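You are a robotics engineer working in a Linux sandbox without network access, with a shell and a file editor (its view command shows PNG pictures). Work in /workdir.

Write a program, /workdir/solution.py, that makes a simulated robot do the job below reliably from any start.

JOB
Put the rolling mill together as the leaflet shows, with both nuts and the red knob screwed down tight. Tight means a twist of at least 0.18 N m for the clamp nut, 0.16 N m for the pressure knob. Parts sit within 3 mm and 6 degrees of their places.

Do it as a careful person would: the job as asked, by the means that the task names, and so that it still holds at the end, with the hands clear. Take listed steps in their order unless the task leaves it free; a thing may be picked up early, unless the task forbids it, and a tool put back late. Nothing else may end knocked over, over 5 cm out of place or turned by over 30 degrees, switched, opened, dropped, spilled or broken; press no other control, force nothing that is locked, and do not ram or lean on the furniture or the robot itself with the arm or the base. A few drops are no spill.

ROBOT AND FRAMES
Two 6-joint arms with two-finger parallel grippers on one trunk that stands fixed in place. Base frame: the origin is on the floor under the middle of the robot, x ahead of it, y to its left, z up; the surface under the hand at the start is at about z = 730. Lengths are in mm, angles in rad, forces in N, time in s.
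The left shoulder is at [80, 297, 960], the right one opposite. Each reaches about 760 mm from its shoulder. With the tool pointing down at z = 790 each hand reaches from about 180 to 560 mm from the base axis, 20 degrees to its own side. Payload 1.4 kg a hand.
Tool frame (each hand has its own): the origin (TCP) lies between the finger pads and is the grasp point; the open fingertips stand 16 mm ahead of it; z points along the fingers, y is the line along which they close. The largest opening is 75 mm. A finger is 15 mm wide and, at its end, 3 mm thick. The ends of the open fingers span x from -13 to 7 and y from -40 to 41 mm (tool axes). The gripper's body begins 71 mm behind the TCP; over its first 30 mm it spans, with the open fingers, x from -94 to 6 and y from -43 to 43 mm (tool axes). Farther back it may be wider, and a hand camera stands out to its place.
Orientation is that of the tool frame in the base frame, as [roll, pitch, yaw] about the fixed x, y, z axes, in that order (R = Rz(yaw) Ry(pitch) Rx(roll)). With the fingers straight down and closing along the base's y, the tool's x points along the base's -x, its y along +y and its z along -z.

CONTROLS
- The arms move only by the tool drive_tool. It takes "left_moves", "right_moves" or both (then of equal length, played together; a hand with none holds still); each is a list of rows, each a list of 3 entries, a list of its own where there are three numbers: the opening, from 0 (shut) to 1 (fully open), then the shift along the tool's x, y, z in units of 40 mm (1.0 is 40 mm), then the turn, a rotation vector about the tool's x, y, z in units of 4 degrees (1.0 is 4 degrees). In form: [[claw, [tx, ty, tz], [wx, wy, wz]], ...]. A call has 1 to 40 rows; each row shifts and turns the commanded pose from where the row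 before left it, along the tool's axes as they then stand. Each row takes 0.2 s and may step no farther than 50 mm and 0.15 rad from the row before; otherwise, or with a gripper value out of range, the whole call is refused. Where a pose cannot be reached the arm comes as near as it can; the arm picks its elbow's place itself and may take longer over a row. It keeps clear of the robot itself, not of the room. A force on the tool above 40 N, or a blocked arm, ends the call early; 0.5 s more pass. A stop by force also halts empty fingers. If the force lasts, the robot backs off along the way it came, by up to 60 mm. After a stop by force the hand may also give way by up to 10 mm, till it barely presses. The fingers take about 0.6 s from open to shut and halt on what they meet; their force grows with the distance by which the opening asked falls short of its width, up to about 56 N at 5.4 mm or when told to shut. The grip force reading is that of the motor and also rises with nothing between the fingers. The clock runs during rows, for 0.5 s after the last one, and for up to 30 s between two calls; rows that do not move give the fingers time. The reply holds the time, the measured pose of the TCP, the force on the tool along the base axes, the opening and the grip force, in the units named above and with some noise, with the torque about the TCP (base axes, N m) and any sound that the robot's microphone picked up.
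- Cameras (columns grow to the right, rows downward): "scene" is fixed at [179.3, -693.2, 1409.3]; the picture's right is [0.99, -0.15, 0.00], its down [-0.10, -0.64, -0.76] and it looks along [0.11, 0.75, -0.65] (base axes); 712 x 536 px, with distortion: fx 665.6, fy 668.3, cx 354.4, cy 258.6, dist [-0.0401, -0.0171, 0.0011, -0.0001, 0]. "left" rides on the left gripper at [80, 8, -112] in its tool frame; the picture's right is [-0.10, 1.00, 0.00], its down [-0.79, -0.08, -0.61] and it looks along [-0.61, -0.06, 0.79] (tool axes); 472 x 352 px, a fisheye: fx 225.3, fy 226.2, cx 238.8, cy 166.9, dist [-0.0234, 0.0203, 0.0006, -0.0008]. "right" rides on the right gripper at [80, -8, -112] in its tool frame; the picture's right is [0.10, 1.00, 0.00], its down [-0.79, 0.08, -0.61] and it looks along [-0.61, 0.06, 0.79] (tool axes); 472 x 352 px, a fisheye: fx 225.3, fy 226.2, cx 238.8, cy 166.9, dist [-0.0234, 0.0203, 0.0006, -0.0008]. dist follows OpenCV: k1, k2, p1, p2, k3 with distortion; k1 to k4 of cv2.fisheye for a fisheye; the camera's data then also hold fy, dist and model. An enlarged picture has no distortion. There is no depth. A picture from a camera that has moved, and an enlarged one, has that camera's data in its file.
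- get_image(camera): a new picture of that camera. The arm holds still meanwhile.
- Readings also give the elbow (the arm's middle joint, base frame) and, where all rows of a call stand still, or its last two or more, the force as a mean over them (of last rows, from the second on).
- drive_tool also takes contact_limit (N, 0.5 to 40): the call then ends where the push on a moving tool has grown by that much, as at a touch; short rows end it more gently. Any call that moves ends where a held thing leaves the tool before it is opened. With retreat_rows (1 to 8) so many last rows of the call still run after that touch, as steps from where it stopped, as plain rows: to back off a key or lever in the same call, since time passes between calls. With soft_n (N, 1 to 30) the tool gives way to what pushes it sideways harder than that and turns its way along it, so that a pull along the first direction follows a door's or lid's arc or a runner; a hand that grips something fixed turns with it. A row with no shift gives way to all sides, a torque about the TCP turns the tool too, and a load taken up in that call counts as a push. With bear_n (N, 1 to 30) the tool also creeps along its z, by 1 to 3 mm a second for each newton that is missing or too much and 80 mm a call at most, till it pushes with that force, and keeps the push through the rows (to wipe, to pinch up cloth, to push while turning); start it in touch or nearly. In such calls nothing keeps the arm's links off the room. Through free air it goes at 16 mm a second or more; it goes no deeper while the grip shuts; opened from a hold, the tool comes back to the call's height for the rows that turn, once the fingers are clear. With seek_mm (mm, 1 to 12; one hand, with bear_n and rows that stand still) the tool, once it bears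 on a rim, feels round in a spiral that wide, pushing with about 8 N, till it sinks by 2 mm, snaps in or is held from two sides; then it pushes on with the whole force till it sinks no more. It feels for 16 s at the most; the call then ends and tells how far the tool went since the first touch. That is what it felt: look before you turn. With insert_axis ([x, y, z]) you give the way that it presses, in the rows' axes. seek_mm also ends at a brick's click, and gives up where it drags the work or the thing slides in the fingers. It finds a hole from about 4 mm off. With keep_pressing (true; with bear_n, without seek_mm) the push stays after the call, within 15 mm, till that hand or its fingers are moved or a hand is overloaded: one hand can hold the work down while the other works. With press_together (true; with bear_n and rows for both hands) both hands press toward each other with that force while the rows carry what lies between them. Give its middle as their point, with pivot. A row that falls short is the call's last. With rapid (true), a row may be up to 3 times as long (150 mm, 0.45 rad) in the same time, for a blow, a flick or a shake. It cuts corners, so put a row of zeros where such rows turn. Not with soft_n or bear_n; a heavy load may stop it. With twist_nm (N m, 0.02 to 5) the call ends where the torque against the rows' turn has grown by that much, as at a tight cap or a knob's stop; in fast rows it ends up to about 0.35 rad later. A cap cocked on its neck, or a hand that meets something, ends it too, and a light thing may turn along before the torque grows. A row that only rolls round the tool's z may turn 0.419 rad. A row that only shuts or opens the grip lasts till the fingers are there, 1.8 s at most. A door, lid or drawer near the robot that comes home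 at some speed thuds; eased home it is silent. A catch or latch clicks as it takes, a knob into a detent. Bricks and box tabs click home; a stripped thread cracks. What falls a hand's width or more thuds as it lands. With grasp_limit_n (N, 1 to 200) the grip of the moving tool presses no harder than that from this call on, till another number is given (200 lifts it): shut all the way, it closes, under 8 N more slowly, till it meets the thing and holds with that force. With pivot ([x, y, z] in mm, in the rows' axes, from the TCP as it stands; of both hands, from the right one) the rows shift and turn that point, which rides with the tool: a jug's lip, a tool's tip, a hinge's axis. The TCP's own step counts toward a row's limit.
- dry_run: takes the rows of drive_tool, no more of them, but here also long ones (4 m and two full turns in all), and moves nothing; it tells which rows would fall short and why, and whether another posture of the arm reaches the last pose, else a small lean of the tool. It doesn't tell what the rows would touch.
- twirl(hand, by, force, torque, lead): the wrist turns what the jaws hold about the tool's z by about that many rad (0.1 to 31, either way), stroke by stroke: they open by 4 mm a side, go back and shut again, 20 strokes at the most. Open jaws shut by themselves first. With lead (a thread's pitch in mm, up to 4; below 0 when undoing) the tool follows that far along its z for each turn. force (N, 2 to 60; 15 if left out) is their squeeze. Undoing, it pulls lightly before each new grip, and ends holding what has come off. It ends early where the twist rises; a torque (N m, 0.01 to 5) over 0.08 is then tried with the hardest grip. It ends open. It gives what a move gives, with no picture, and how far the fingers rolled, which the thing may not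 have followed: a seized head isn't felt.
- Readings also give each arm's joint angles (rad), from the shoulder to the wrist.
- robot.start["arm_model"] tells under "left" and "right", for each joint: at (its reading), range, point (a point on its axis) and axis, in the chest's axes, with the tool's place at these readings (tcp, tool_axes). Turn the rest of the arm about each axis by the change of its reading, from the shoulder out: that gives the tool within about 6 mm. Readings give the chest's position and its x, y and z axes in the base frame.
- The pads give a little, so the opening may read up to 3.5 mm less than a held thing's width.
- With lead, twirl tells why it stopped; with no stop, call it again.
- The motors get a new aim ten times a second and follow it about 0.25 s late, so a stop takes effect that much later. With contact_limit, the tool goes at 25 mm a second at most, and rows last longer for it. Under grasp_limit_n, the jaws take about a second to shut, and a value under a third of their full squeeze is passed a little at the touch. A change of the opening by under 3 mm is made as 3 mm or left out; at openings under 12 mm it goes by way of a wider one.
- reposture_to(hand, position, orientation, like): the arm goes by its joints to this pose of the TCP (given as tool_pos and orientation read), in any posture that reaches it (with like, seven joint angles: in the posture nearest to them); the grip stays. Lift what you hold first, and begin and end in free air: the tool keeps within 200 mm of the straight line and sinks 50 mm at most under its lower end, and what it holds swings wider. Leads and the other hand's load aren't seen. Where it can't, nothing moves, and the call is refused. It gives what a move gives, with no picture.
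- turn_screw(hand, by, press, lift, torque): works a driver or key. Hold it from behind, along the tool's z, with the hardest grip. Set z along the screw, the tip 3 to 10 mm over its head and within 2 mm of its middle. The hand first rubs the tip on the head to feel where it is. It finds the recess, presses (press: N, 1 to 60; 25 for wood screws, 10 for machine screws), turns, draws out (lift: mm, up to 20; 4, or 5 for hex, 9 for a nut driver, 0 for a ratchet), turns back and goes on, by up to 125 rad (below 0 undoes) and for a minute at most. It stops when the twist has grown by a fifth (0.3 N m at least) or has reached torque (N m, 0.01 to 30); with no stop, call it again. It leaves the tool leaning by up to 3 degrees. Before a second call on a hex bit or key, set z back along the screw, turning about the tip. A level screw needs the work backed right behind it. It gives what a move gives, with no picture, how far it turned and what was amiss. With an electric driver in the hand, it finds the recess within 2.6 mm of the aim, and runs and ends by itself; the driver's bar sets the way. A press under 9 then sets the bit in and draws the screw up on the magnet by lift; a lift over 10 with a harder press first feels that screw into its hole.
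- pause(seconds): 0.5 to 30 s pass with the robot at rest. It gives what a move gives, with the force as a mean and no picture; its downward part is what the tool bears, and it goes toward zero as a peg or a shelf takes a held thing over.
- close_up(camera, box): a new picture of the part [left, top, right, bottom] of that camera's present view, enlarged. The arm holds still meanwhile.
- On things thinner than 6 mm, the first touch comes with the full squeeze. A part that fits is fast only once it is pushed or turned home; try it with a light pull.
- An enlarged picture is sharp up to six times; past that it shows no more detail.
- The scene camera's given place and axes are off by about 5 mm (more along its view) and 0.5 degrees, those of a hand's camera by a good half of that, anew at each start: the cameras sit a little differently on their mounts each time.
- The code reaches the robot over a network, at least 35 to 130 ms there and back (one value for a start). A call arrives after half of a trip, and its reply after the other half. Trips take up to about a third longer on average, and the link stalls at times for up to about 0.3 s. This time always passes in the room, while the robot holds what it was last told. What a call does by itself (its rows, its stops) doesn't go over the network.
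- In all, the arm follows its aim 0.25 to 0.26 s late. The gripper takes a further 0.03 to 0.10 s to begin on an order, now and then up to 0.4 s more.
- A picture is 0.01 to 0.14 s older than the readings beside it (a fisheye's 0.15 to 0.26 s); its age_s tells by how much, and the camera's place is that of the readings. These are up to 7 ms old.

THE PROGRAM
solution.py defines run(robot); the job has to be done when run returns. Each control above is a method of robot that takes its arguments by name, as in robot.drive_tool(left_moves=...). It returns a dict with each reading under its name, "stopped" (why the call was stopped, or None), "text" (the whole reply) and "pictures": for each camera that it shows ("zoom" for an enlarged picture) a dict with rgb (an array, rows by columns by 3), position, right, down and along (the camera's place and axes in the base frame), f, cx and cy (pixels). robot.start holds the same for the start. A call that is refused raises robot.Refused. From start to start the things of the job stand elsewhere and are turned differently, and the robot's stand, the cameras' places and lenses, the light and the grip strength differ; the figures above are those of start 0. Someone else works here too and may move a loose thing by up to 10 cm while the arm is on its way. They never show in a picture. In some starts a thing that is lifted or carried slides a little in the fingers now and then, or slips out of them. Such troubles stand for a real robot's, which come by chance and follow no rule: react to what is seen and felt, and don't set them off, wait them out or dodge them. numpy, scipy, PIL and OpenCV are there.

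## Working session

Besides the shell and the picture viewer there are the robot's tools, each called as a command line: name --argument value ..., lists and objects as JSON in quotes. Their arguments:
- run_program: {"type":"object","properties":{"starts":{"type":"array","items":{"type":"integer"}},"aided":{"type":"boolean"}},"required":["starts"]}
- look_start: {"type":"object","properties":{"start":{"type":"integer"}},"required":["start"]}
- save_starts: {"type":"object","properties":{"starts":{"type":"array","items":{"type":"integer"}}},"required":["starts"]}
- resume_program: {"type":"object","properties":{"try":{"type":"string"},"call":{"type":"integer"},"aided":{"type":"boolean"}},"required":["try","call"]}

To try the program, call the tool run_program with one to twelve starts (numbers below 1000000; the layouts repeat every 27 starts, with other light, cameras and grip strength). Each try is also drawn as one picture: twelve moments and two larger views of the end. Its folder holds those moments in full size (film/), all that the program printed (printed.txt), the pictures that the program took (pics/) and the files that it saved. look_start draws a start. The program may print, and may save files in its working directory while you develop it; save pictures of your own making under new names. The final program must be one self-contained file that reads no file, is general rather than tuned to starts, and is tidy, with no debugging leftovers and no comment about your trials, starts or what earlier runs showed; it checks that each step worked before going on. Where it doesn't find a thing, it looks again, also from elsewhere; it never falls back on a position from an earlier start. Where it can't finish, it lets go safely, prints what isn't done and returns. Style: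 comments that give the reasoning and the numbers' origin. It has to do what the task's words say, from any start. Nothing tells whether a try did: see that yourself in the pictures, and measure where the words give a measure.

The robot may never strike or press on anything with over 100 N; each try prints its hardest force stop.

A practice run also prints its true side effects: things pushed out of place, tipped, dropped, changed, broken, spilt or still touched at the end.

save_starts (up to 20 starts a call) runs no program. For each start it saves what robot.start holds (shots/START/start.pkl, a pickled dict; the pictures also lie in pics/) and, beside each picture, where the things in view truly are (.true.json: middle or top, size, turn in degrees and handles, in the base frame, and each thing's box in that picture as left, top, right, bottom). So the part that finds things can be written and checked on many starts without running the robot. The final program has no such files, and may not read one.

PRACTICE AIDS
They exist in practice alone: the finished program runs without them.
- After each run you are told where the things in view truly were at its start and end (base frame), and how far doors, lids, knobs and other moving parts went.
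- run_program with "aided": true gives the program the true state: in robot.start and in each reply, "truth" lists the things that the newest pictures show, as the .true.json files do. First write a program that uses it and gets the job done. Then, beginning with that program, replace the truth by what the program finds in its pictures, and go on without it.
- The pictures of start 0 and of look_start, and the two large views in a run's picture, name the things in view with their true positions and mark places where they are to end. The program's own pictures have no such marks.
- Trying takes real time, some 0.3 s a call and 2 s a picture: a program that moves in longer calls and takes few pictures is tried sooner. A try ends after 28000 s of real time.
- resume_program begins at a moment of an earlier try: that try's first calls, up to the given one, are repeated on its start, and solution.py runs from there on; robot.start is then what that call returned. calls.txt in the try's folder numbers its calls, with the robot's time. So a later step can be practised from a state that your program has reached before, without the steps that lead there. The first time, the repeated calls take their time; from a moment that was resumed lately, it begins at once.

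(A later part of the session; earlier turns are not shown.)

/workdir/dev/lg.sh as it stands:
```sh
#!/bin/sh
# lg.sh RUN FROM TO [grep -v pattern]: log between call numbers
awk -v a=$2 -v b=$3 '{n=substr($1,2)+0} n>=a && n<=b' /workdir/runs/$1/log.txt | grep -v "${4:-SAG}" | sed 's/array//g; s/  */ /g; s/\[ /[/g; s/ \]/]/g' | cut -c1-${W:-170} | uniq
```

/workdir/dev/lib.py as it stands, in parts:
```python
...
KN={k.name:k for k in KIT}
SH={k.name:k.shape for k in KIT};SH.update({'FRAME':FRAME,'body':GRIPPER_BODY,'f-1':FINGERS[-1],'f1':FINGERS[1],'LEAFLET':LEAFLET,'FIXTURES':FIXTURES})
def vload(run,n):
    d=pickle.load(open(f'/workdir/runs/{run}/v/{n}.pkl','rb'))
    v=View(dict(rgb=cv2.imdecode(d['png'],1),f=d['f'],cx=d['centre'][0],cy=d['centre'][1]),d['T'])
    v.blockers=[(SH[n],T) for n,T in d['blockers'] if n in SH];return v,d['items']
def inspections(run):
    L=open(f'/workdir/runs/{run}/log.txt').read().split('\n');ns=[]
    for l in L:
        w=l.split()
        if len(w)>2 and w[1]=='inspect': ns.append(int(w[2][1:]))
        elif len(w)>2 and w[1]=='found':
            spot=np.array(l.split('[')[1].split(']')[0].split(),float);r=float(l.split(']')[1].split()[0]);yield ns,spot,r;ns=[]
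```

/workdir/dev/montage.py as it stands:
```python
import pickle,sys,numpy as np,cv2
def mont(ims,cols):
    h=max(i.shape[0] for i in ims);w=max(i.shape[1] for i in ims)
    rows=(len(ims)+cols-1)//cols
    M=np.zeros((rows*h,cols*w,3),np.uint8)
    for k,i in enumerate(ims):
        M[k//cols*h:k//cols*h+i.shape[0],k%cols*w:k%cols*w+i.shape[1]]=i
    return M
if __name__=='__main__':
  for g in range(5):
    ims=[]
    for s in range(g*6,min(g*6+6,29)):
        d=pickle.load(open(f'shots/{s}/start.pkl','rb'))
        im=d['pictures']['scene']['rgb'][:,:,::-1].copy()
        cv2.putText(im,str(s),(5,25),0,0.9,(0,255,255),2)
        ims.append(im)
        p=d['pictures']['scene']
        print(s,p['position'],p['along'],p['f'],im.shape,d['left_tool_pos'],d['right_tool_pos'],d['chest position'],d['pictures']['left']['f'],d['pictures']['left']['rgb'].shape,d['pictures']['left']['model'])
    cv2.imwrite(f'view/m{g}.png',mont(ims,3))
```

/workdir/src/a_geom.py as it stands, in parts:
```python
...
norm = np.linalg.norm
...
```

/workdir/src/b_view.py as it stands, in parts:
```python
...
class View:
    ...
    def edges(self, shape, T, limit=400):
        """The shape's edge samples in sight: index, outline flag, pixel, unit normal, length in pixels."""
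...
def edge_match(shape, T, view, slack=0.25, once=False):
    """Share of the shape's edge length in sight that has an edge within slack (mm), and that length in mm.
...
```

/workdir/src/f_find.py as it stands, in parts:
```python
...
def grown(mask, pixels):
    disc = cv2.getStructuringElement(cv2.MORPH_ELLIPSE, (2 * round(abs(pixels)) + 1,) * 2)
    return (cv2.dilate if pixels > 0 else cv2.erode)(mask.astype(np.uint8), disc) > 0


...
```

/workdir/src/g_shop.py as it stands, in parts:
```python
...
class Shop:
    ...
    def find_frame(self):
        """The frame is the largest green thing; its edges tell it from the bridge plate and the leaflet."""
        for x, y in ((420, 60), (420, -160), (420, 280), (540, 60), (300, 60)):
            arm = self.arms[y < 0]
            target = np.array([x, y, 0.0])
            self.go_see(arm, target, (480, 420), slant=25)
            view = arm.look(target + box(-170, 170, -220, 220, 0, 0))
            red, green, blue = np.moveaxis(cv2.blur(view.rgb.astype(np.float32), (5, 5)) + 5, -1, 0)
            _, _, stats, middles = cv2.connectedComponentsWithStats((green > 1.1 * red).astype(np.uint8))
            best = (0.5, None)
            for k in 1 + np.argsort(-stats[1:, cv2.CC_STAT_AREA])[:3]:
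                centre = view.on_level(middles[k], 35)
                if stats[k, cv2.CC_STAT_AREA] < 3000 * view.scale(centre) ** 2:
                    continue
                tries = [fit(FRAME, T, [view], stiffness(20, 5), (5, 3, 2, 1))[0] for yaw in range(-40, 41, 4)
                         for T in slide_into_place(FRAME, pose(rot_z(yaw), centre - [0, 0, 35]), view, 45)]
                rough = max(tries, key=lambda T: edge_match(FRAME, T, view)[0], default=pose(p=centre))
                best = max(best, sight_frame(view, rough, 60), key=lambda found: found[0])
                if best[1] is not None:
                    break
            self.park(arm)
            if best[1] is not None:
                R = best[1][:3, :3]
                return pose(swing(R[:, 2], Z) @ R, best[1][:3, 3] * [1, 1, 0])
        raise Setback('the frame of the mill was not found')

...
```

View /workdir/view/a.png

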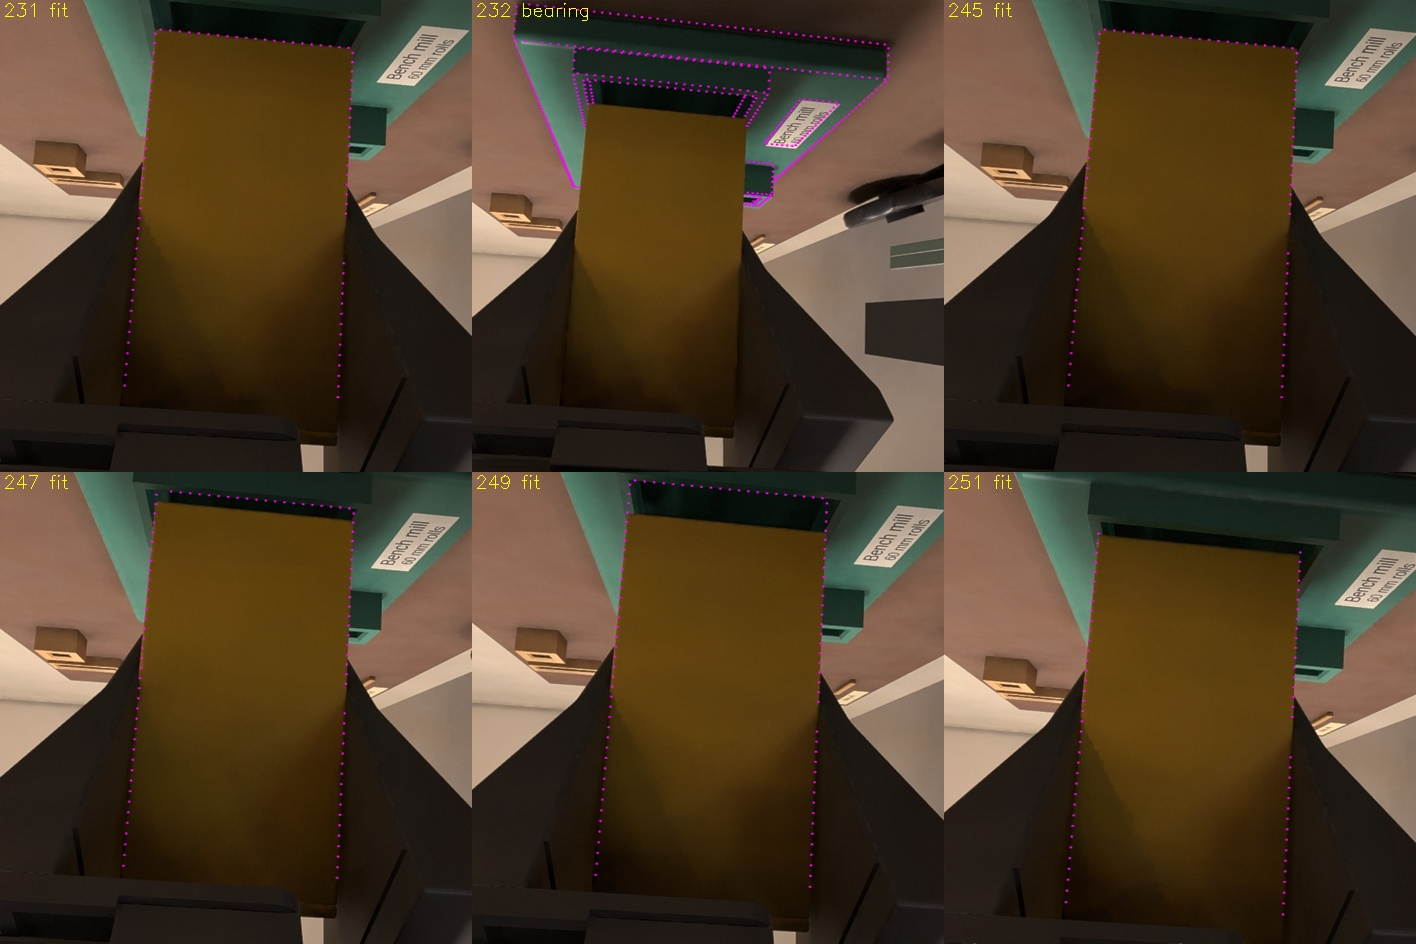

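```bash
cd /workdir && cat > dev/green.py <<'EOF'
from lib import *
import re,collections
def greenness(v):
    r,g,b=np.moveaxis(cv2.blur(v.rgb.astype(np.float32),(3,3))+5,-1,0);return g/r
res=collections.defaultdict(list)
for run in ['029_start12','029_start18','029_start7','029_start1','025_start5','024_start0','024_start21','024_start3']:
    fr=[];st=[]
    for l in open(f'/workdir/runs/{run}/log.txt'):
        w=l.split()
        if len(w)>2 and w[1]=='fit':
            n=int(w[2][1:])
            try: v,items=vload(run,n)
            except Exception as e: continue
            name,T=items[0]
            if norm(T[:2,3])>100 or name=='bridge plate': continue
            m0=edge_match(SH[name],T,v,0.4)[0];G=greenness(v);s0=v.slopes;row=[m0]
            for th in (1.15,1.25,1.4):
                keep=~grown(G>th,-2)
                v.__dict__['slopes']=[s*keep[...,None] for s in s0];row.append(edge_match(SH[name],T,v,0.4)[0]-m0)
            res[name].append(row+[run,n])
            if (G>1.15).mean()>.05: fr.append(np.median(G[G>1.15]))
            if KN[name].colour=='grey':
                idx,ol,px,nm,ln=v.edges(SH[name],T)
                px=px[~ol].round().astype(int)
                if len(px)>20: st.append(np.median(G[px[:,1],px[:,0]]))
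    print(run,'frame',np.percentile(fr,[5,50,95]),'steel',np.percentile(st,[5,50,95]) if st else '')
for k,r in res.items():
    a=np.array([x[:4] for x in r]);print(k,len(a),a.mean(0),a[:,1:].min(0),r[a[:,2].argmin()][4:])
EOF
cd dev && OMP_NUM_THREADS=1 python green.py
```

```text
029_start12 frame [1.35 1.48 1.63] steel [0.86 0.91 0.96]
029_start18 frame [1.31 1.43 1.57] steel [0.88 0.89 0.91]
029_start7 frame [1.29 1.46 1.53] steel [0.88 0.9  0.93]
029_start1 frame [1.38 1.42 1.66] steel [0.89 0.91 0.94]
025_start5 frame [1.28 1.43 1.56] steel [0.88 0.92 0.96]
024_start0 frame [1.32 1.42 1.51] steel [0.88 0.89 0.92]
024_start21 frame [1.33 1.54 1.67] steel [0.94 0.96 0.99]
024_start3 frame [1.33 1.49 1.6 ] steel [0.91 0.92 0.96]
short bearing block 137 [ 0.89 -0.02 -0.01 -0.  ] [-0.23 -0.22 -0.12] ['024_start3', 43]
plain roller 68 [ 0.75 -0.02 -0.01 -0.  ] [-0.23 -0.15 -0.08] ['024_start21', 80]
tall bearing block 95 [ 0.88 -0.01 -0.   -0.  ] [-0.09 -0.04 -0.01] ['024_start3', 100]
dimpled roller 64 [ 0.76 -0.   -0.    0.  ] [-0.03 -0.01 -0.  ] ['029_start18', 172]
pressure yoke 45 [ 0.86 -0.   -0.   -0.  ] [-0.02 -0.02 -0.01] ['024_start21', 175]
steel gear 62 [ 0.84 -0.   -0.   -0.  ] [-0.05 -0.04 -0.03] ['024_start21', 194]
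gear guard 77 [ 0.84 -0.03 -0.02 -0.01] [-0.33 -0.33 -0.18] ['029_start12', 256]
hand wheel 58 [ 0.72 -0.01 -0.   -0.  ] [-0.03 -0.02 -0.01] ['024_start21', 251]
feed rest 66 [ 0.86 -0.01 -0.   -0.  ] [-0.04 -0.04 -0.01] ['029_start12', 339]
clamp nut 412 [ 0.89 -0.02 -0.01 -0.  ] [-0.08 -0.07 -0.03] ['029_start18', 443]
pressure knob 443 [ 0.7  -0.03 -0.02 -0.  ] [-0.1  -0.08 -0.03] ['029_start12', 479]
```

```bash
cd /workdir && cat > dev/jumps.py <<'EOF'
import sys,glob,re,numpy as np
for run in sys.argv[1:]:
  for d in sorted(glob.glob(f'/workdir/runs/{run}_start*')):
    L=[l for l in open(d+'/log.txt') if ' SAG ' not in l];kind='';n=0;out=[]
    for i,l in enumerate(L):
        w=l.split()
        if w[1]=='route': kind=' '.join(w[2:4])
        if w[1]=='fit' and any(x.split()[1] in('lined','end') for x in L[i+1:i+3]):
            n+=1;o=np.array(l.split('[')[1].split(']')[0].split(),float)
            if np.linalg.norm(o[:3])>1.8 or np.linalg.norm(o[3:])>2.5: out.append(f'  {kind} {w[0]} {w[2]} {w[3]} {w[4]} {o}')
    print(d.split('/')[-1],n);print('\n'.join(out))
EOF
python dev/jumps.py 029 025 | sed 's/  */ /g'
```

```text
029_start1 18
 short bearing c120 #31 0.87 131.63 [-1.7 -0.1 0.7 0.1 0.4 -0.6]
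 short bearing c177 #54 0.84 100.58 [-2.7 0. 3.4 0.4 1.5 -0.6]
029_start12 86
 short bearing c137 #37 0.82 118.41 [ -2.1 -0.1 3.2 -0.1 -10.1 -1. ]
 short bearing c176 #57 0.89 104.33 [-0.4 -0.9 0. 0. 0.7 -3.2]
 steel gear c473 #196 0.85 405.69 [-0.4 0. -1.8 0. 0.3 0.1]
 gear guard c596 #247 0.91 256.89 [-0.1 -0.1 -3.1 -0.2 0. 0.6]
 gear guard c599 #249 0.87 270.59 [-0.1 0.1 -6.2 0.1 -0.1 0.1]
029_start18 89
 short bearing c151 #44 0.84 100.65 [-0.7 -0.9 0.1 -0.1 0.4 -3.1]
 short bearing c224 #73 0.84 220.29 [-0.3 1.3 1.7 0.2 -0.1 -0.1]
 short bearing c267 #87 0.65 112.33 [ -6.2 -0. 2. 0.9 -12.7 -0.9]
 gear guard c728 #293 0.89 231.87 [ 0.3 -0.2 -3.3 -0.4 0. -1.4]
 gear guard c731 #295 0.95 215.01 [-0.3 0.3 3.2 0.4 0. 1.4]
 gear guard c742 #301 0.91 221.39 [ 0.1 0.1 -2.9 -1.1 -0.4 -1.7]
 gear guard c745 #303 0.95 217.93 [-0.1 -0.2 2.9 1.4 0.4 1.7]
 gear guard c748 #305 0.89 231.86 [-0. -0. -5.6 -0.2 -0. 0. ]
 gear guard c751 #307 0.87 216.25 [-0. -1.5 5.9 2.5 -0. -0.1]
 gear guard c754 #309 0.92 215.41 [ 0. 1.4 3.1 -2.2 0.1 0.2]
029_start7 81
 short bearing c147 #42 0.69 116.75 [-5.1 -0.6 2.6 0.5 -5.1 -0.9]
 short bearing c150 #44 0.77 98.38 [-6.4 1.3 1.1 -0. 4.2 3.4]
 short bearing c180 #57 0.89 314.03 [ 1.2 0.4 0.4 0.4 1.6 -2.1]
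 tall bearing c296 #111 0.88 109.68 [-1.1 0.2 -0.3 0.8 2.7 -0.1]
 tall bearing c299 #113 0.57 153.96 [-2.3 -0.7 4.6 -0.8 -3.9 -1. ]
025_start12 17
 short bearing c308 #88 0.92 323.18 [ 3. -0.1 -1.5 -0.3 -0.2 -0.3]
 short bearing c311 #90 0.85 324.47 [ 6.6 -0.1 -3.7 -0.8 -0.2 -0.9]
 short bearing c314 #93 0.65 289.10 [ 2.9 -1.7 10.4 -3.6 -17. 8.9]
025_start14 26
 short bearing c144 #41 0.92 244.26 [ 0.7 0.2 -1.5 0.1 9.3 0.8]
 short bearing c164 #51 0.92 304.11 [ 0.7 -0.6 1.3 -0.4 -8.8 -1.8]
 short bearing c167 #53 0.92 222.16 [-0.7 0.2 -1.2 0.3 8.7 0.6]
 short bearing c188 #63 0.91 241.59 [ 0.1 0.3 -1.3 0.4 9.1 1.2]
 short bearing c209 #71 0.90 299.30 [-1.3 -0.1 1.6 0.1 -6.6 -0.6]
 short bearing c212 #73 0.92 243.54 [ 3.8 -0. -2.3 -0.3 6.7 -0.5]
 short bearing c215 #75 0.91 237.12 [ 6.3 -0.2 -0.5 -0.3 0.3 -1.7]
 short bearing c218 #77 0.74 234.88 [ 0.4 0.4 -1.1 0.1 8.3 -1.9]
025_start5 84
 short bearing c198 #65 0.88 92.06 [-2. 0.5 -1. 0.2 9.7 1. ]
 short bearing c241 #86 0.92 247.44 [-0.1 0.3 -1.3 0.1 9.1 1.1]
 short bearing c247 #90 0.91 307.95 [ 0.7 -0.2 1.3 -0.4 -9.1 -0.6]
 steel gear c520 #211 0.89 118.83 [-0.3 -1.4 -0.7 -7.3 0. 3.7]
 steel gear c560 #231 0.86 142.99 [-0.2 -1.2 -0.9 -8.5 0. 1.9]
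 steel gear c595 #248 0.87 37.97 [-0.3 -0.5 0.1 -3. 0. 0.3]
 gear guard c657 #275 0.88 305.08 [ 0.2 1.6 1. 0.7 -0.5 0.3]
 pressure knob c1176 #474 0.83 411.46 [ 1.2 0.5 2. 0. -0.2 0.4]
025_start7 0
```

```bash
cd /workdir && dev/lg.sh 029_start12 800 814 'SAG\|inspect'; dev/lg.sh 029_start12 1248 1264 'SAG\|inspect'; for s in 7 18; do grep measure runs/029_start$s/log.txt | tail -3; done; echo; dev/lg.sh 029_start12 266 281 'SAG\|inspect';  dev/lg.sh 029_start12 889 897 'SAG\|inspect'; dev/lg.sh 029_start12 1176 1192 'SAG\|inspect'; ls runs/029_start12 | head -40
```

```text
c800 bearing #322 0.68 402.65 [-0. 0.2 0.2 0. -0. 0.1]
c800 lined up [-0.6 -0.1 0.9 -0.6 0.4 0.1] [-1.2 -0.6 -1.8 -3.2 3.4 0.7]
c801 advance 17.00 [-1.5 7.3 -1. 0.2 1. 1.1]
c803 advance 17.00 [0.5 1.2 -0.6 0.4 0.1 -0.]
c804 advance 28.93 [1. -0.4 -0.2 -0.1 0. 0.]
c805 fit #323 0.76 567.43 [0. -0. 0. 0.2 -0. -0.2]
c806 bearing #324 0.65 443.15 [0.3 -1.9 0.5 -0. -0.2 -0.3]
c806 end [0.3 1.3 -0.1 0. 0.4 0.2]
c810 bearing #325 0.66 434.74 [-0.5 1.9 -1.7 -0.2 0.2 -0.2]
c811 fit #326 0.70 559.84 [0.7 3.4 0.2 0.4 0. -0.4]
c811 measure 0.70 559.84 [0.7 3.2 0.2 0.4 0. -0.4] -0.25
c813 bearing #327 0.69 1084.82 [-0.3 2.5 0.3 -0.1 0.2 -0.1]
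c814 fit #328 0.70 603.02 [0.8 1.9 -0. 0.1 0. -1.4]
c814 measure 0.70 603.02 [0.7 2.1 0.3 0.1 0. -1.4] 0.42
c814 STEP 11 feed rest real 3329 cpu 384 sim 2029 {'drive_tool': 2459, 'close_up': 357, 'reposture_to': 2}
c1248 fit #486 0.70 370.05 [-2. 0.5 0.8 -0.1 -0. -0.]
c1248 measure 0.70 370.05 [0.2 -0.5 -8.7 0.2 -0.4 0.] -0.56
c1248 STEP 16 end real 5493 cpu 462 sim 3087 {'drive_tool': 4396, 'close_up': 498, 'reposture_to': 4}
c1250 REPLY reposture_to None []
c1252 bearing #487 0.71 882.31 [0.9 0.8 0.6 0.6 -0.2 -0.8]
c1253 fit #488 0.95 408.85 [-0.3 0.1 -0.5 0.1 -0.2 -0.9]
c1253 measure 0.95 408.85 [-0.3 0.2 -0.6 0.1 -0.2 -0.9] -0.09
c1256 bearing #489 0.69 646.49 [0.4 0.2 0.4 0.4 0.1 -0.6]
c1257 fit #490 0.70 603.12 [0.9 1.3 -1.2 -0.6 0. -0.4]
c1257 measure 0.70 603.12 [0.3 2.3 -0.1 -0.6 0. -0.4] 1.58
c1259 bearing #491 0.73 464.88 [0.3 -1.8 -0.5 0.2 -0.4 -0.3]
c1260 fit #492 0.72 597.88 [0.8 2.8 0.5 -0.1 0. -0.4]
c1260 measure 0.72 597.88 [0.7 2.1 -0. -0.1 0. -0.4] -0.87
c1262 bearing #493 0.67 557.91 [1.2 -0.1 -0.6 0.4 -0.2 -0.4]
c1263 fit #494 0.89 420.18 [-0.2 0.5 0.6 -0.1 -0.1 0.]
c1263 measure 0.89 420.18 [-0.1 0.1 0.1 -0.1 -0.1 0.] -0.58
c1264 FINISHED 3129.50 5531.04
c1100 measure 0.80 411.42 [ 0.2  0.1  0.2  0.4 -0.4 -0.8] 1.13
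c1104 measure 0.69 591.61 [ 0.5 -0.1  0.2 -0.5  0.  -0.3] 0.35
c1107 measure 0.88 417.53 [ 0.   0.2 -1.2  0.3 -0.2  0.1] -1.00
c1287 measure 0.88 325.32 [ 0.5  0.4  0.9  0.1 -0.  -0.6] 1.96
c1291 measure 0.68 609.51 [ 0.1  0.5  0.5 -0.1  0.   0.1] -3.17
c1294 measure 0.87 416.29 [ 0.3  0.1 -1.2  0.  -0.4 -0.3] -0.12

c266 fit #101 0.90 155.52 [-1.2 0. 0.5 -0. -0. 0.2]
c266 measure 0.90 155.52 [-0.1 -0. 0.1 -0. -0. 0.2] -1.12
c266 STEP 4 tall bearing block real 1007 cpu 158 sim 655 {'drive_tool': 598, 'close_up': 131, 'reposture_to': 1}
c270 found [126. 100. 17.] 45.47 [('tall bearing block', ([126., 100., 17.]), ([0., -0., 1.]))] 1022
c270 route tall bearing block l tilt15 x[-1. 0. -0.3] w24+22 s0 @[140. 100. 35.] > l tilt15 x[-1. 0. -0.3] w24+16 s0 @[14. 44. 94.]
c272 fit #104 0.92 449.71 [0. -0.4 2. 0.4 0.1 0.1]
c274 fit #105 0.91 449.02 [0. 0. 0. 0. -0. -0.1]
c274 near [3.3 0.3 1.8]
c276 fit #106 0.91 459.16 [0.4 0.2 -0.1 -0.1 -0.1 -0.2]
c276 near [2.2 0.3 2.7]
c278 fit #107 0.90 430.85 [0.8 -0.1 -0. 0. 0.6 0.]
c278 near [0.1 0. 2.3]
c280 fit #108 0.91 455.08 [0.2 0.3 0.8 -0.1 -0.7 0.]
c280 near [5.5 0.5 5.2]
c280 SETBACK the hand did not get round the tall bearing block
c281 route tall bearing block l tilt45 x[-0.7 0. -0.7] w24+22 s0 @[108. 100. 31.] > l tilt45 x[-0.7 0. -0.7] w24+16 s0 @[-20. 44. 87.]
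c889 fit #365 0.90 427.62 [0.5 -0.5 0.2 -0.2 0.2 -0.]
c889 measure 0.90 427.62 [0.5 -0.1 0.5 -0.2 0.2 -0.] 0.52
c889 STEP 13 clamp nut real 3612 cpu 407 sim 2192 {'drive_tool': 2674, 'close_up': 399, 'reposture_to': 2}
c894 found [-140. -202. 8.] 31.79 [('clamp nut', ([-140., -199., 8.]), ([-0., 0., 1.]))] 3638
c894 route clamp nut l tilt30 x[0.6 0.6 0.5] w24+22 s0 @[-140. -199. 19.] > l tilt30 x[0.6 0.6 0.5] w24+16 s0 @[21. -44. 158.]
c896 REPLY drive_tool None ["left hand out of reach, approached as far as the arm can: row 34 (row 34: the arm would meet the robot's body; short by 4.0 mm and 0.0 rad)"]
c896 SETBACK the left arm was stopped: out of reach
c896 route clamp nut l tilt30 x[0.6 0.6 0.5] w24+22 s0 @[-140. -199. 19.] > l tilt30 x[0.6 0.6 0.5] w24+16 s0 @[21. -44. 158.]
c1177 STROKE 3 [0.5 -0.9 152.7] False 34.60 [0.06, -0.22, 0.06] 170.24
c1180 fit #464 0.67 393.82 [0.3 0.3 -1.1 -0.1 -0. 0.]
c1180 near [2.7 0.5 1.5]
c1182 STROKE 4 [0.9 -0.6 151.6] False 34.20 [-0.1, -0.42, 0.07] 170.15
c1185 fit #465 0.55 376.51 [0.1 0. -1.3 -0.3 -1.3 0.]
c1185 near [3.1 0.6 0.6]
c1187 fit #466 0.77 379.69 [0.7 -0.8 1.4 0.5 1. 0.]
c1187 near [0.4 1.5 5.4]
c1189 fit #467 0.77 372.84 [0.1 0.5 -0. 0. -0. -0.]
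c1189 near [2.2 0.8 5.2]
c1191 SETBACK the hand did not get round the pressure knob
c1192 bearing #468 0.75 217.44 [0.4 -1.7 -0.4 -0.3 0. -0.3]
calls.txt
film
film.png
lens.pkl
log.txt
pics
printed.txt
solution.py
state-1.pkl
state0.pkl
state1.pkl
state10.pkl
state11.pkl
state12.pkl
state13.pkl
state14.pkl
state15.pkl
state16.pkl
state2.pkl
state3.pkl
state4.pkl
state5.pkl
state6.pkl
state7.pkl
state8.pkl
state9.pkl
survey.pkl
v
```

```bash
cd /workdir && dev/lg.sh 029_start7 156 170 'SAG\|inspect'; dev/lg.sh 029_start7 306 367 'SAG\|inspect\|bearing' | head -50;  dev/lg.sh 029_start7 501 512 'SAG\|inspect'
```

```text
c156 fit #47 0.86 130.62 [-1.6 -0.3 0.3 0.2 -0.5 0.2]
c156 measure 0.86 130.62 [-0.2 -0.3 -0.2 0.2 -0.5 0.2] -1.48
c156 STEP 1 short bearing block real 647 cpu 116 sim 428 {'drive_tool': 360, 'close_up': 79}
c160 found [172. -34. 5.] 41.58 [('short bearing block', ([174., -34., 5.]), ([0. , 0.4, 0.9]))] 664
c160 route short bearing block r tilt46 x[-0.8 0.1 -0.6] w24+9 s0 @[171. -40. 15.] > r tilt39 x[-0. -0.8 -0.6] w24+22 s0 @[-120. -4. 21.]
c163 fit #50 0.82 333.88 [0.4 0.8 0.9 0.6 0.7 0.5]
c165 fit #51 0.84 331.58 [2.3 1.9 2.5 0.2 -0.1 0.2]
c165 near [1.7 0.8 2.9]
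c165 SETBACK the right arm cannot follow a straight line there
c166 route short bearing block r tilt46 x[-0.8 -0. -0.6] w24+22 s0 @[165. -41. 19.] > r tilt39 x[0. -0.8 -0.6] w24+22 s0 @[-119. -14. 22.]
c168 fit #52 0.82 310.49 [-3.7 0.2 -2.8 -0.2 0.2 -0.1]
c170 fit #53 0.83 305.12 [0.6 1.3 1.5 0.1 -0.1 0.2]
c170 near [1.4 1.4 2.4]
c306 fit #116 0.84 142.39 [-0.5 -0.3 1.3 0.2 0.3 0.1]
c306 measure 0.84 142.39 [-0.1 -0.3 0.9 0.2 0.3 0.1] -0.59
c312 fit #119 0.92 376.28 [-1.2 1.8 1. 0.2 0. 0.]
c314 fit #120 0.93 379.07 [0.7 -2.6 -0.1 0. -0.1 -0.2]
c314 near [1.3 2.3 1.2]
c316 fit #121 0.93 370.18 [0.3 -0.2 -0.1 0.1 -0.1 0.5]
c316 near [1.3 0.3 0.3]
c317 width 24.10 24.10
c320 fit #122 0.94 412.18 [-0.1 0.5 0.3 0.1 0.1 -0.]
c322 fit #123 0.93 408.75 [0.1 0.4 0. 0.3 -0.1 1.8]
c326 fit #125 0.91 401.31 [-0. 0.1 -0. 0.1 -0. 0.4]
c327 lined up [2. -1.7 1.1 -0. -0.2 0.2] [-0.3 -2.5 -0.8 0.5 0.2 7.8]
c329 fit #127 0.92 399.95 [0.3 0. -0. 0.1 -0. -0.]
c330 lined up [0.8 -0.1 1.3 -0. -0.3 0.] [-0.4 -1.9 -0.4 15.8 -27. -8.7]
c331 advance 17.00 [-0.2 -0.3 6. 0.3 -0.2 0.1]
c332 advance 17.00 [-0.2 0.2 5.9 0.5 -0.6 0.4]
c333 advance 17.00 [-0.3 0.4 5.6 0.2 -1. 0.3]
c333 jam [-0. 0.5 59.9 0.2 -1. 0.3]
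c336 fit #129 0.93 401.26 [-0. -0. 0. -0. 0. -0.1]
c337 lined up [-0.2 0.1 0.2 -0.1 -0.3 -0.] [-0.3 -1.9 -1.3 2.2 -0.7 -0.5]
c338 advance 17.00 [-0.3 0.6 6.7 0.1 -0.2 0.2]
c340 advance 17.00 [-0.7 -1.2 6.9 -0.1 -0.8 -0.]
c342 advance 17.00 [-0.2 -0.9 6.6 0.2 -0.7 0.2]
c342 jam [-0. -0.8 59.8 0.2 -0.7 0.2]
c345 fit #131 0.93 401.26 [-0. 0. 0. 0. 0. 0.1]
c346 lined up [0. 0.9 0.6 -0.2 -0.2 0.4] [-0.6 -1. -2.4 4.2 0. -0.2]
c347 advance 17.00 [0.1 1.3 6.5 0.1 -0.4 0.4]
c349 advance 17.00 [-0. 0.2 6.6 0.2 -0.5 0.4]
c351 advance 17.00 [-0. 0.5 3.3 -0.1 -0.6 0.5]
c352 advance 52.00 [0.2 1.7 0.4 0.3 0. 0.6]
c353 advance 70.59 [-0.2 1. -0.4 0.2 0. 0.5]
c354 fit #133 0.95 181.94 [-1. -0. 0.3 -0.4 0.3 -0.3]
c355 end [-1.2 0.5 0.3 -0.3 0.3 0.3]
c360 fit #136 0.91 194.86 [-1.3 0.1 0.5 0. -0.2 -1.1]
c360 measure 0.91 194.86 [-0.2 0.1 0. 0. -0.2 -1.1] -1.27
c360 STEP 5 dimpled roller real 1602 cpu 229 sim 968 {'drive_tool': 1068, 'close_up': 178}
c364 found [44. 424. 10.] 86.71 [('dimpled roller', ([37., 415., 17.]), ([0.5, -0. , 0.9]))] 1620
c364 route dimpled roller l tilt15 x[-0.3 -0.9 -0.3] w34+22 s0 @[35. 409. 24.] > l tilt21 x[0.1 1. -0.2] w34+16 s0 @[-2. 6. 92.]
c366 fit #139 0.10 431.56 [-4.4 7.4 7.7 1. -0.3 0.8]
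c366 SETBACK the dimpled roller is not where it was
c501 fit #207 0.87 391.70 [0.8 -1.1 -0.1 -0.2 0. 0.2]
c501 measure 0.87 391.70 [0.8 -1.1 -0.1 -0.2 0. 0.2] 0.03
c501 STEP 8 steel gear real 2155 cpu 307 sim 1310 {'drive_tool': 1467, 'close_up': 252}
c505 found [107. -137. 19.] 37.91 [('steel gear', ([108., -137., 19.]), ([-0.1, 0. , 1.]))] 2168
c505 route steel gear r tilt48 x[0.4 -0.6 -0.7] w37+14 s0 @[113. -148. 21.] > r tilt45 x[-0. -0.7 -0.7] w37+16 s0 @[-0. -76. 89.]
c507 fit #210 0.82 425.06 [7.8 4.4 2.3 -1.7 -0.8 0.]
c509 fit #211 0.85 422.58 [1.4 4.9 1.2 -0.2 -0.1 0.5]
c509 near [0.7 2.1 3.1]
c509 SETBACK the right arm cannot follow a straight line there
c510 route steel gear r tilt27 x[-0.8 -0.4 -0.5] w14+22 s0 @[110. -131. 29.] > r tilt15 x[-1. 0. -0.3] w14+22 s0 @[-26. -140. 27.]
c512 fit #212 0.58 361.71 [-7. -5.3 -3.5 2.3 1.1 0.3]
```

```bash
cd /workdir && dev/lg.sh 029_start7 140 156 'SAG\|inspect' | tail -19; dev/lg.sh 029_start18 262 272 'SAG\|inspect'; python - <<'EOF'
import sys,cv2
sys.path.insert(0,'/workdir/dev')
from montage import mont
ims=[cv2.imread(f'/workdir/runs/029_start{r}/v/{n}.jpg') for r,n in((7,42),(7,44),(18,87),(12,37),(1,54),(7,113))]
cv2.imwrite('/workdir/view/a.png',mont(ims,3))
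EOF
head -c 600 runs/029_start7/calls.txt; ls runs/029_start7/pics | head -5
```

```text
c140 bearing #39 0.72 1243.07 [0.4 1. 0.2 0. -0. 0.1]
c140 lined up [0.8 -1.4 0.2 -0. -0.2 0.1] [-0.1 -1.5 -2.4 1.2 -0.3 -0.1]
c142 fit #40 0.92 303.69 [0. -0. -0. -0.1 -0. -0.]
c143 bearing #41 0.71 1237.99 [-0.2 0.1 -0.1 -0. -0. 0.]
c143 lined up [0.5 0.3 0.6 -0.2 -0.2 -0.] [-0.3 -1.5 -2.5 2.2 -0.4 0.3]
c144 advance 17.00 [0.6 -1. 1.2 -0.3 -0.5 -0.1]
c145 advance 52.00 [0.9 0. 1.6 -0.3 -0.5 0.]
c146 advance 89.49 [0.5 -1.1 1.1 -0.2 -0.2 -0.2]
c147 fit #42 0.69 116.75 [-5.1 -0.6 2.6 0.5 -5.1 -0.9]
c148 bearing #43 0.71 1357.59 [-0.6 -1.2 -0.7 0.1 -0.2 -0.1]
c148 end [1. 0.2 1.7 -0.4 -0.1 -0.1]
c150 fit #44 0.77 98.38 [-6.4 1.3 1.1 -0. 4.2 3.4]
c151 bearing #45 0.73 1379.19 [0.8 1.2 0.7 -0. -0.1 0.2]
c151 end [1.5 -0.4 -0.3 -0.3 -0.3 0.]
c155 bearing #46 0.69 1387.99 [-1.3 -1.3 -0.2 0. 0.3 -0.2]
c156 fit #47 0.86 130.62 [-1.6 -0.3 0.3 0.2 -0.5 0.2]
c156 measure 0.86 130.62 [-0.2 -0.3 -0.2 0.2 -0.5 0.2] -1.48
c156 STEP 1 short bearing block real 647 cpu 116 sim 428 {'drive_tool': 360, 'close_up': 79}
c262 bearing #86 0.76 1169.57 [0.3 0. 0.1 0. -0. 0.1]
c262 lined up [-0.4 -0.7 0.4 -0.1 0. -0.1] [-0.1 0.9 -3.1 1.2 0.5 -0.3]
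c263 advance 17.00 [0.6 1. 3. 0.1 -0.4 -0.1]
c264 advance 52.00 [0.2 0.3 2.6 0.1 -0.4 -0.2]
c265 advance 71.39 [0.7 0.8 3.3 0.2 -0.3 -0.2]
c266 advance 71.39 [1.6 0.6 -2.1 0.1 -0.4 -0.1]
c267 fit #87 0.65 112.33 [-6.2 -0. 2. 0.9 -12.7 -0.9]
c268 bearing #88 0.74 1282.87 [0.2 0.3 -0.1 -0. -0.1 -0.1]
c268 end [-4.7 0.4 -0.1 1.1 -13.1 -0.9]
c271 bearing #89 0.76 1248.77 [-2.5 2.2 0.1 0.1 0.2 0.2]
c272 fit #90 0.83 135.30 [-2.2 -0.2 0.5 -0.1 -0.6 0.]
c272 measure 0.83 135.30 [-0.2 -0.1 -0.3 -0.1 -0.6 0.] -2.10
c272 STEP 2 plain roller real 1206 cpu 294 sim 749 {'drive_tool': 664, 'close_up': 114, 'reposture_to': 1}
1 3.2 s drive_tool
2 6.9 s drive_tool
3 12.0 s drive_tool
4 12.1 s close_up
5 18.7 s drive_tool
6 24.3 s drive_tool
7 24.4 s close_up
8 24.6 s close_up
9 34.8 s drive_tool
10 34.9 s close_up
11 35.1 s close_up
12 44.1 s drive_tool
13 46.0 s drive_tool
14 46.1 s close_up
15 46.2 s close_up
16 54.2 s drive_tool
17 54.3 s close_up
18 54.5 s close_up
19 61.4 s drive_tool
20 61.5 s close_up
21 68.9 s drive_tool
22 69.0 s close_up
23 74.1 s drive_tool
24 74.2 s close_up
25 79.4 s drive_tool
26 79.5 s close_up
27 86.2 s drive_tool
28 91.3 s drive_tool
29 91.5 s close_up
30 91.6 s close_up
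31 100.4 s 000_left.json
000_left.png
000_right.json
000_right.png
000_scene.json
```

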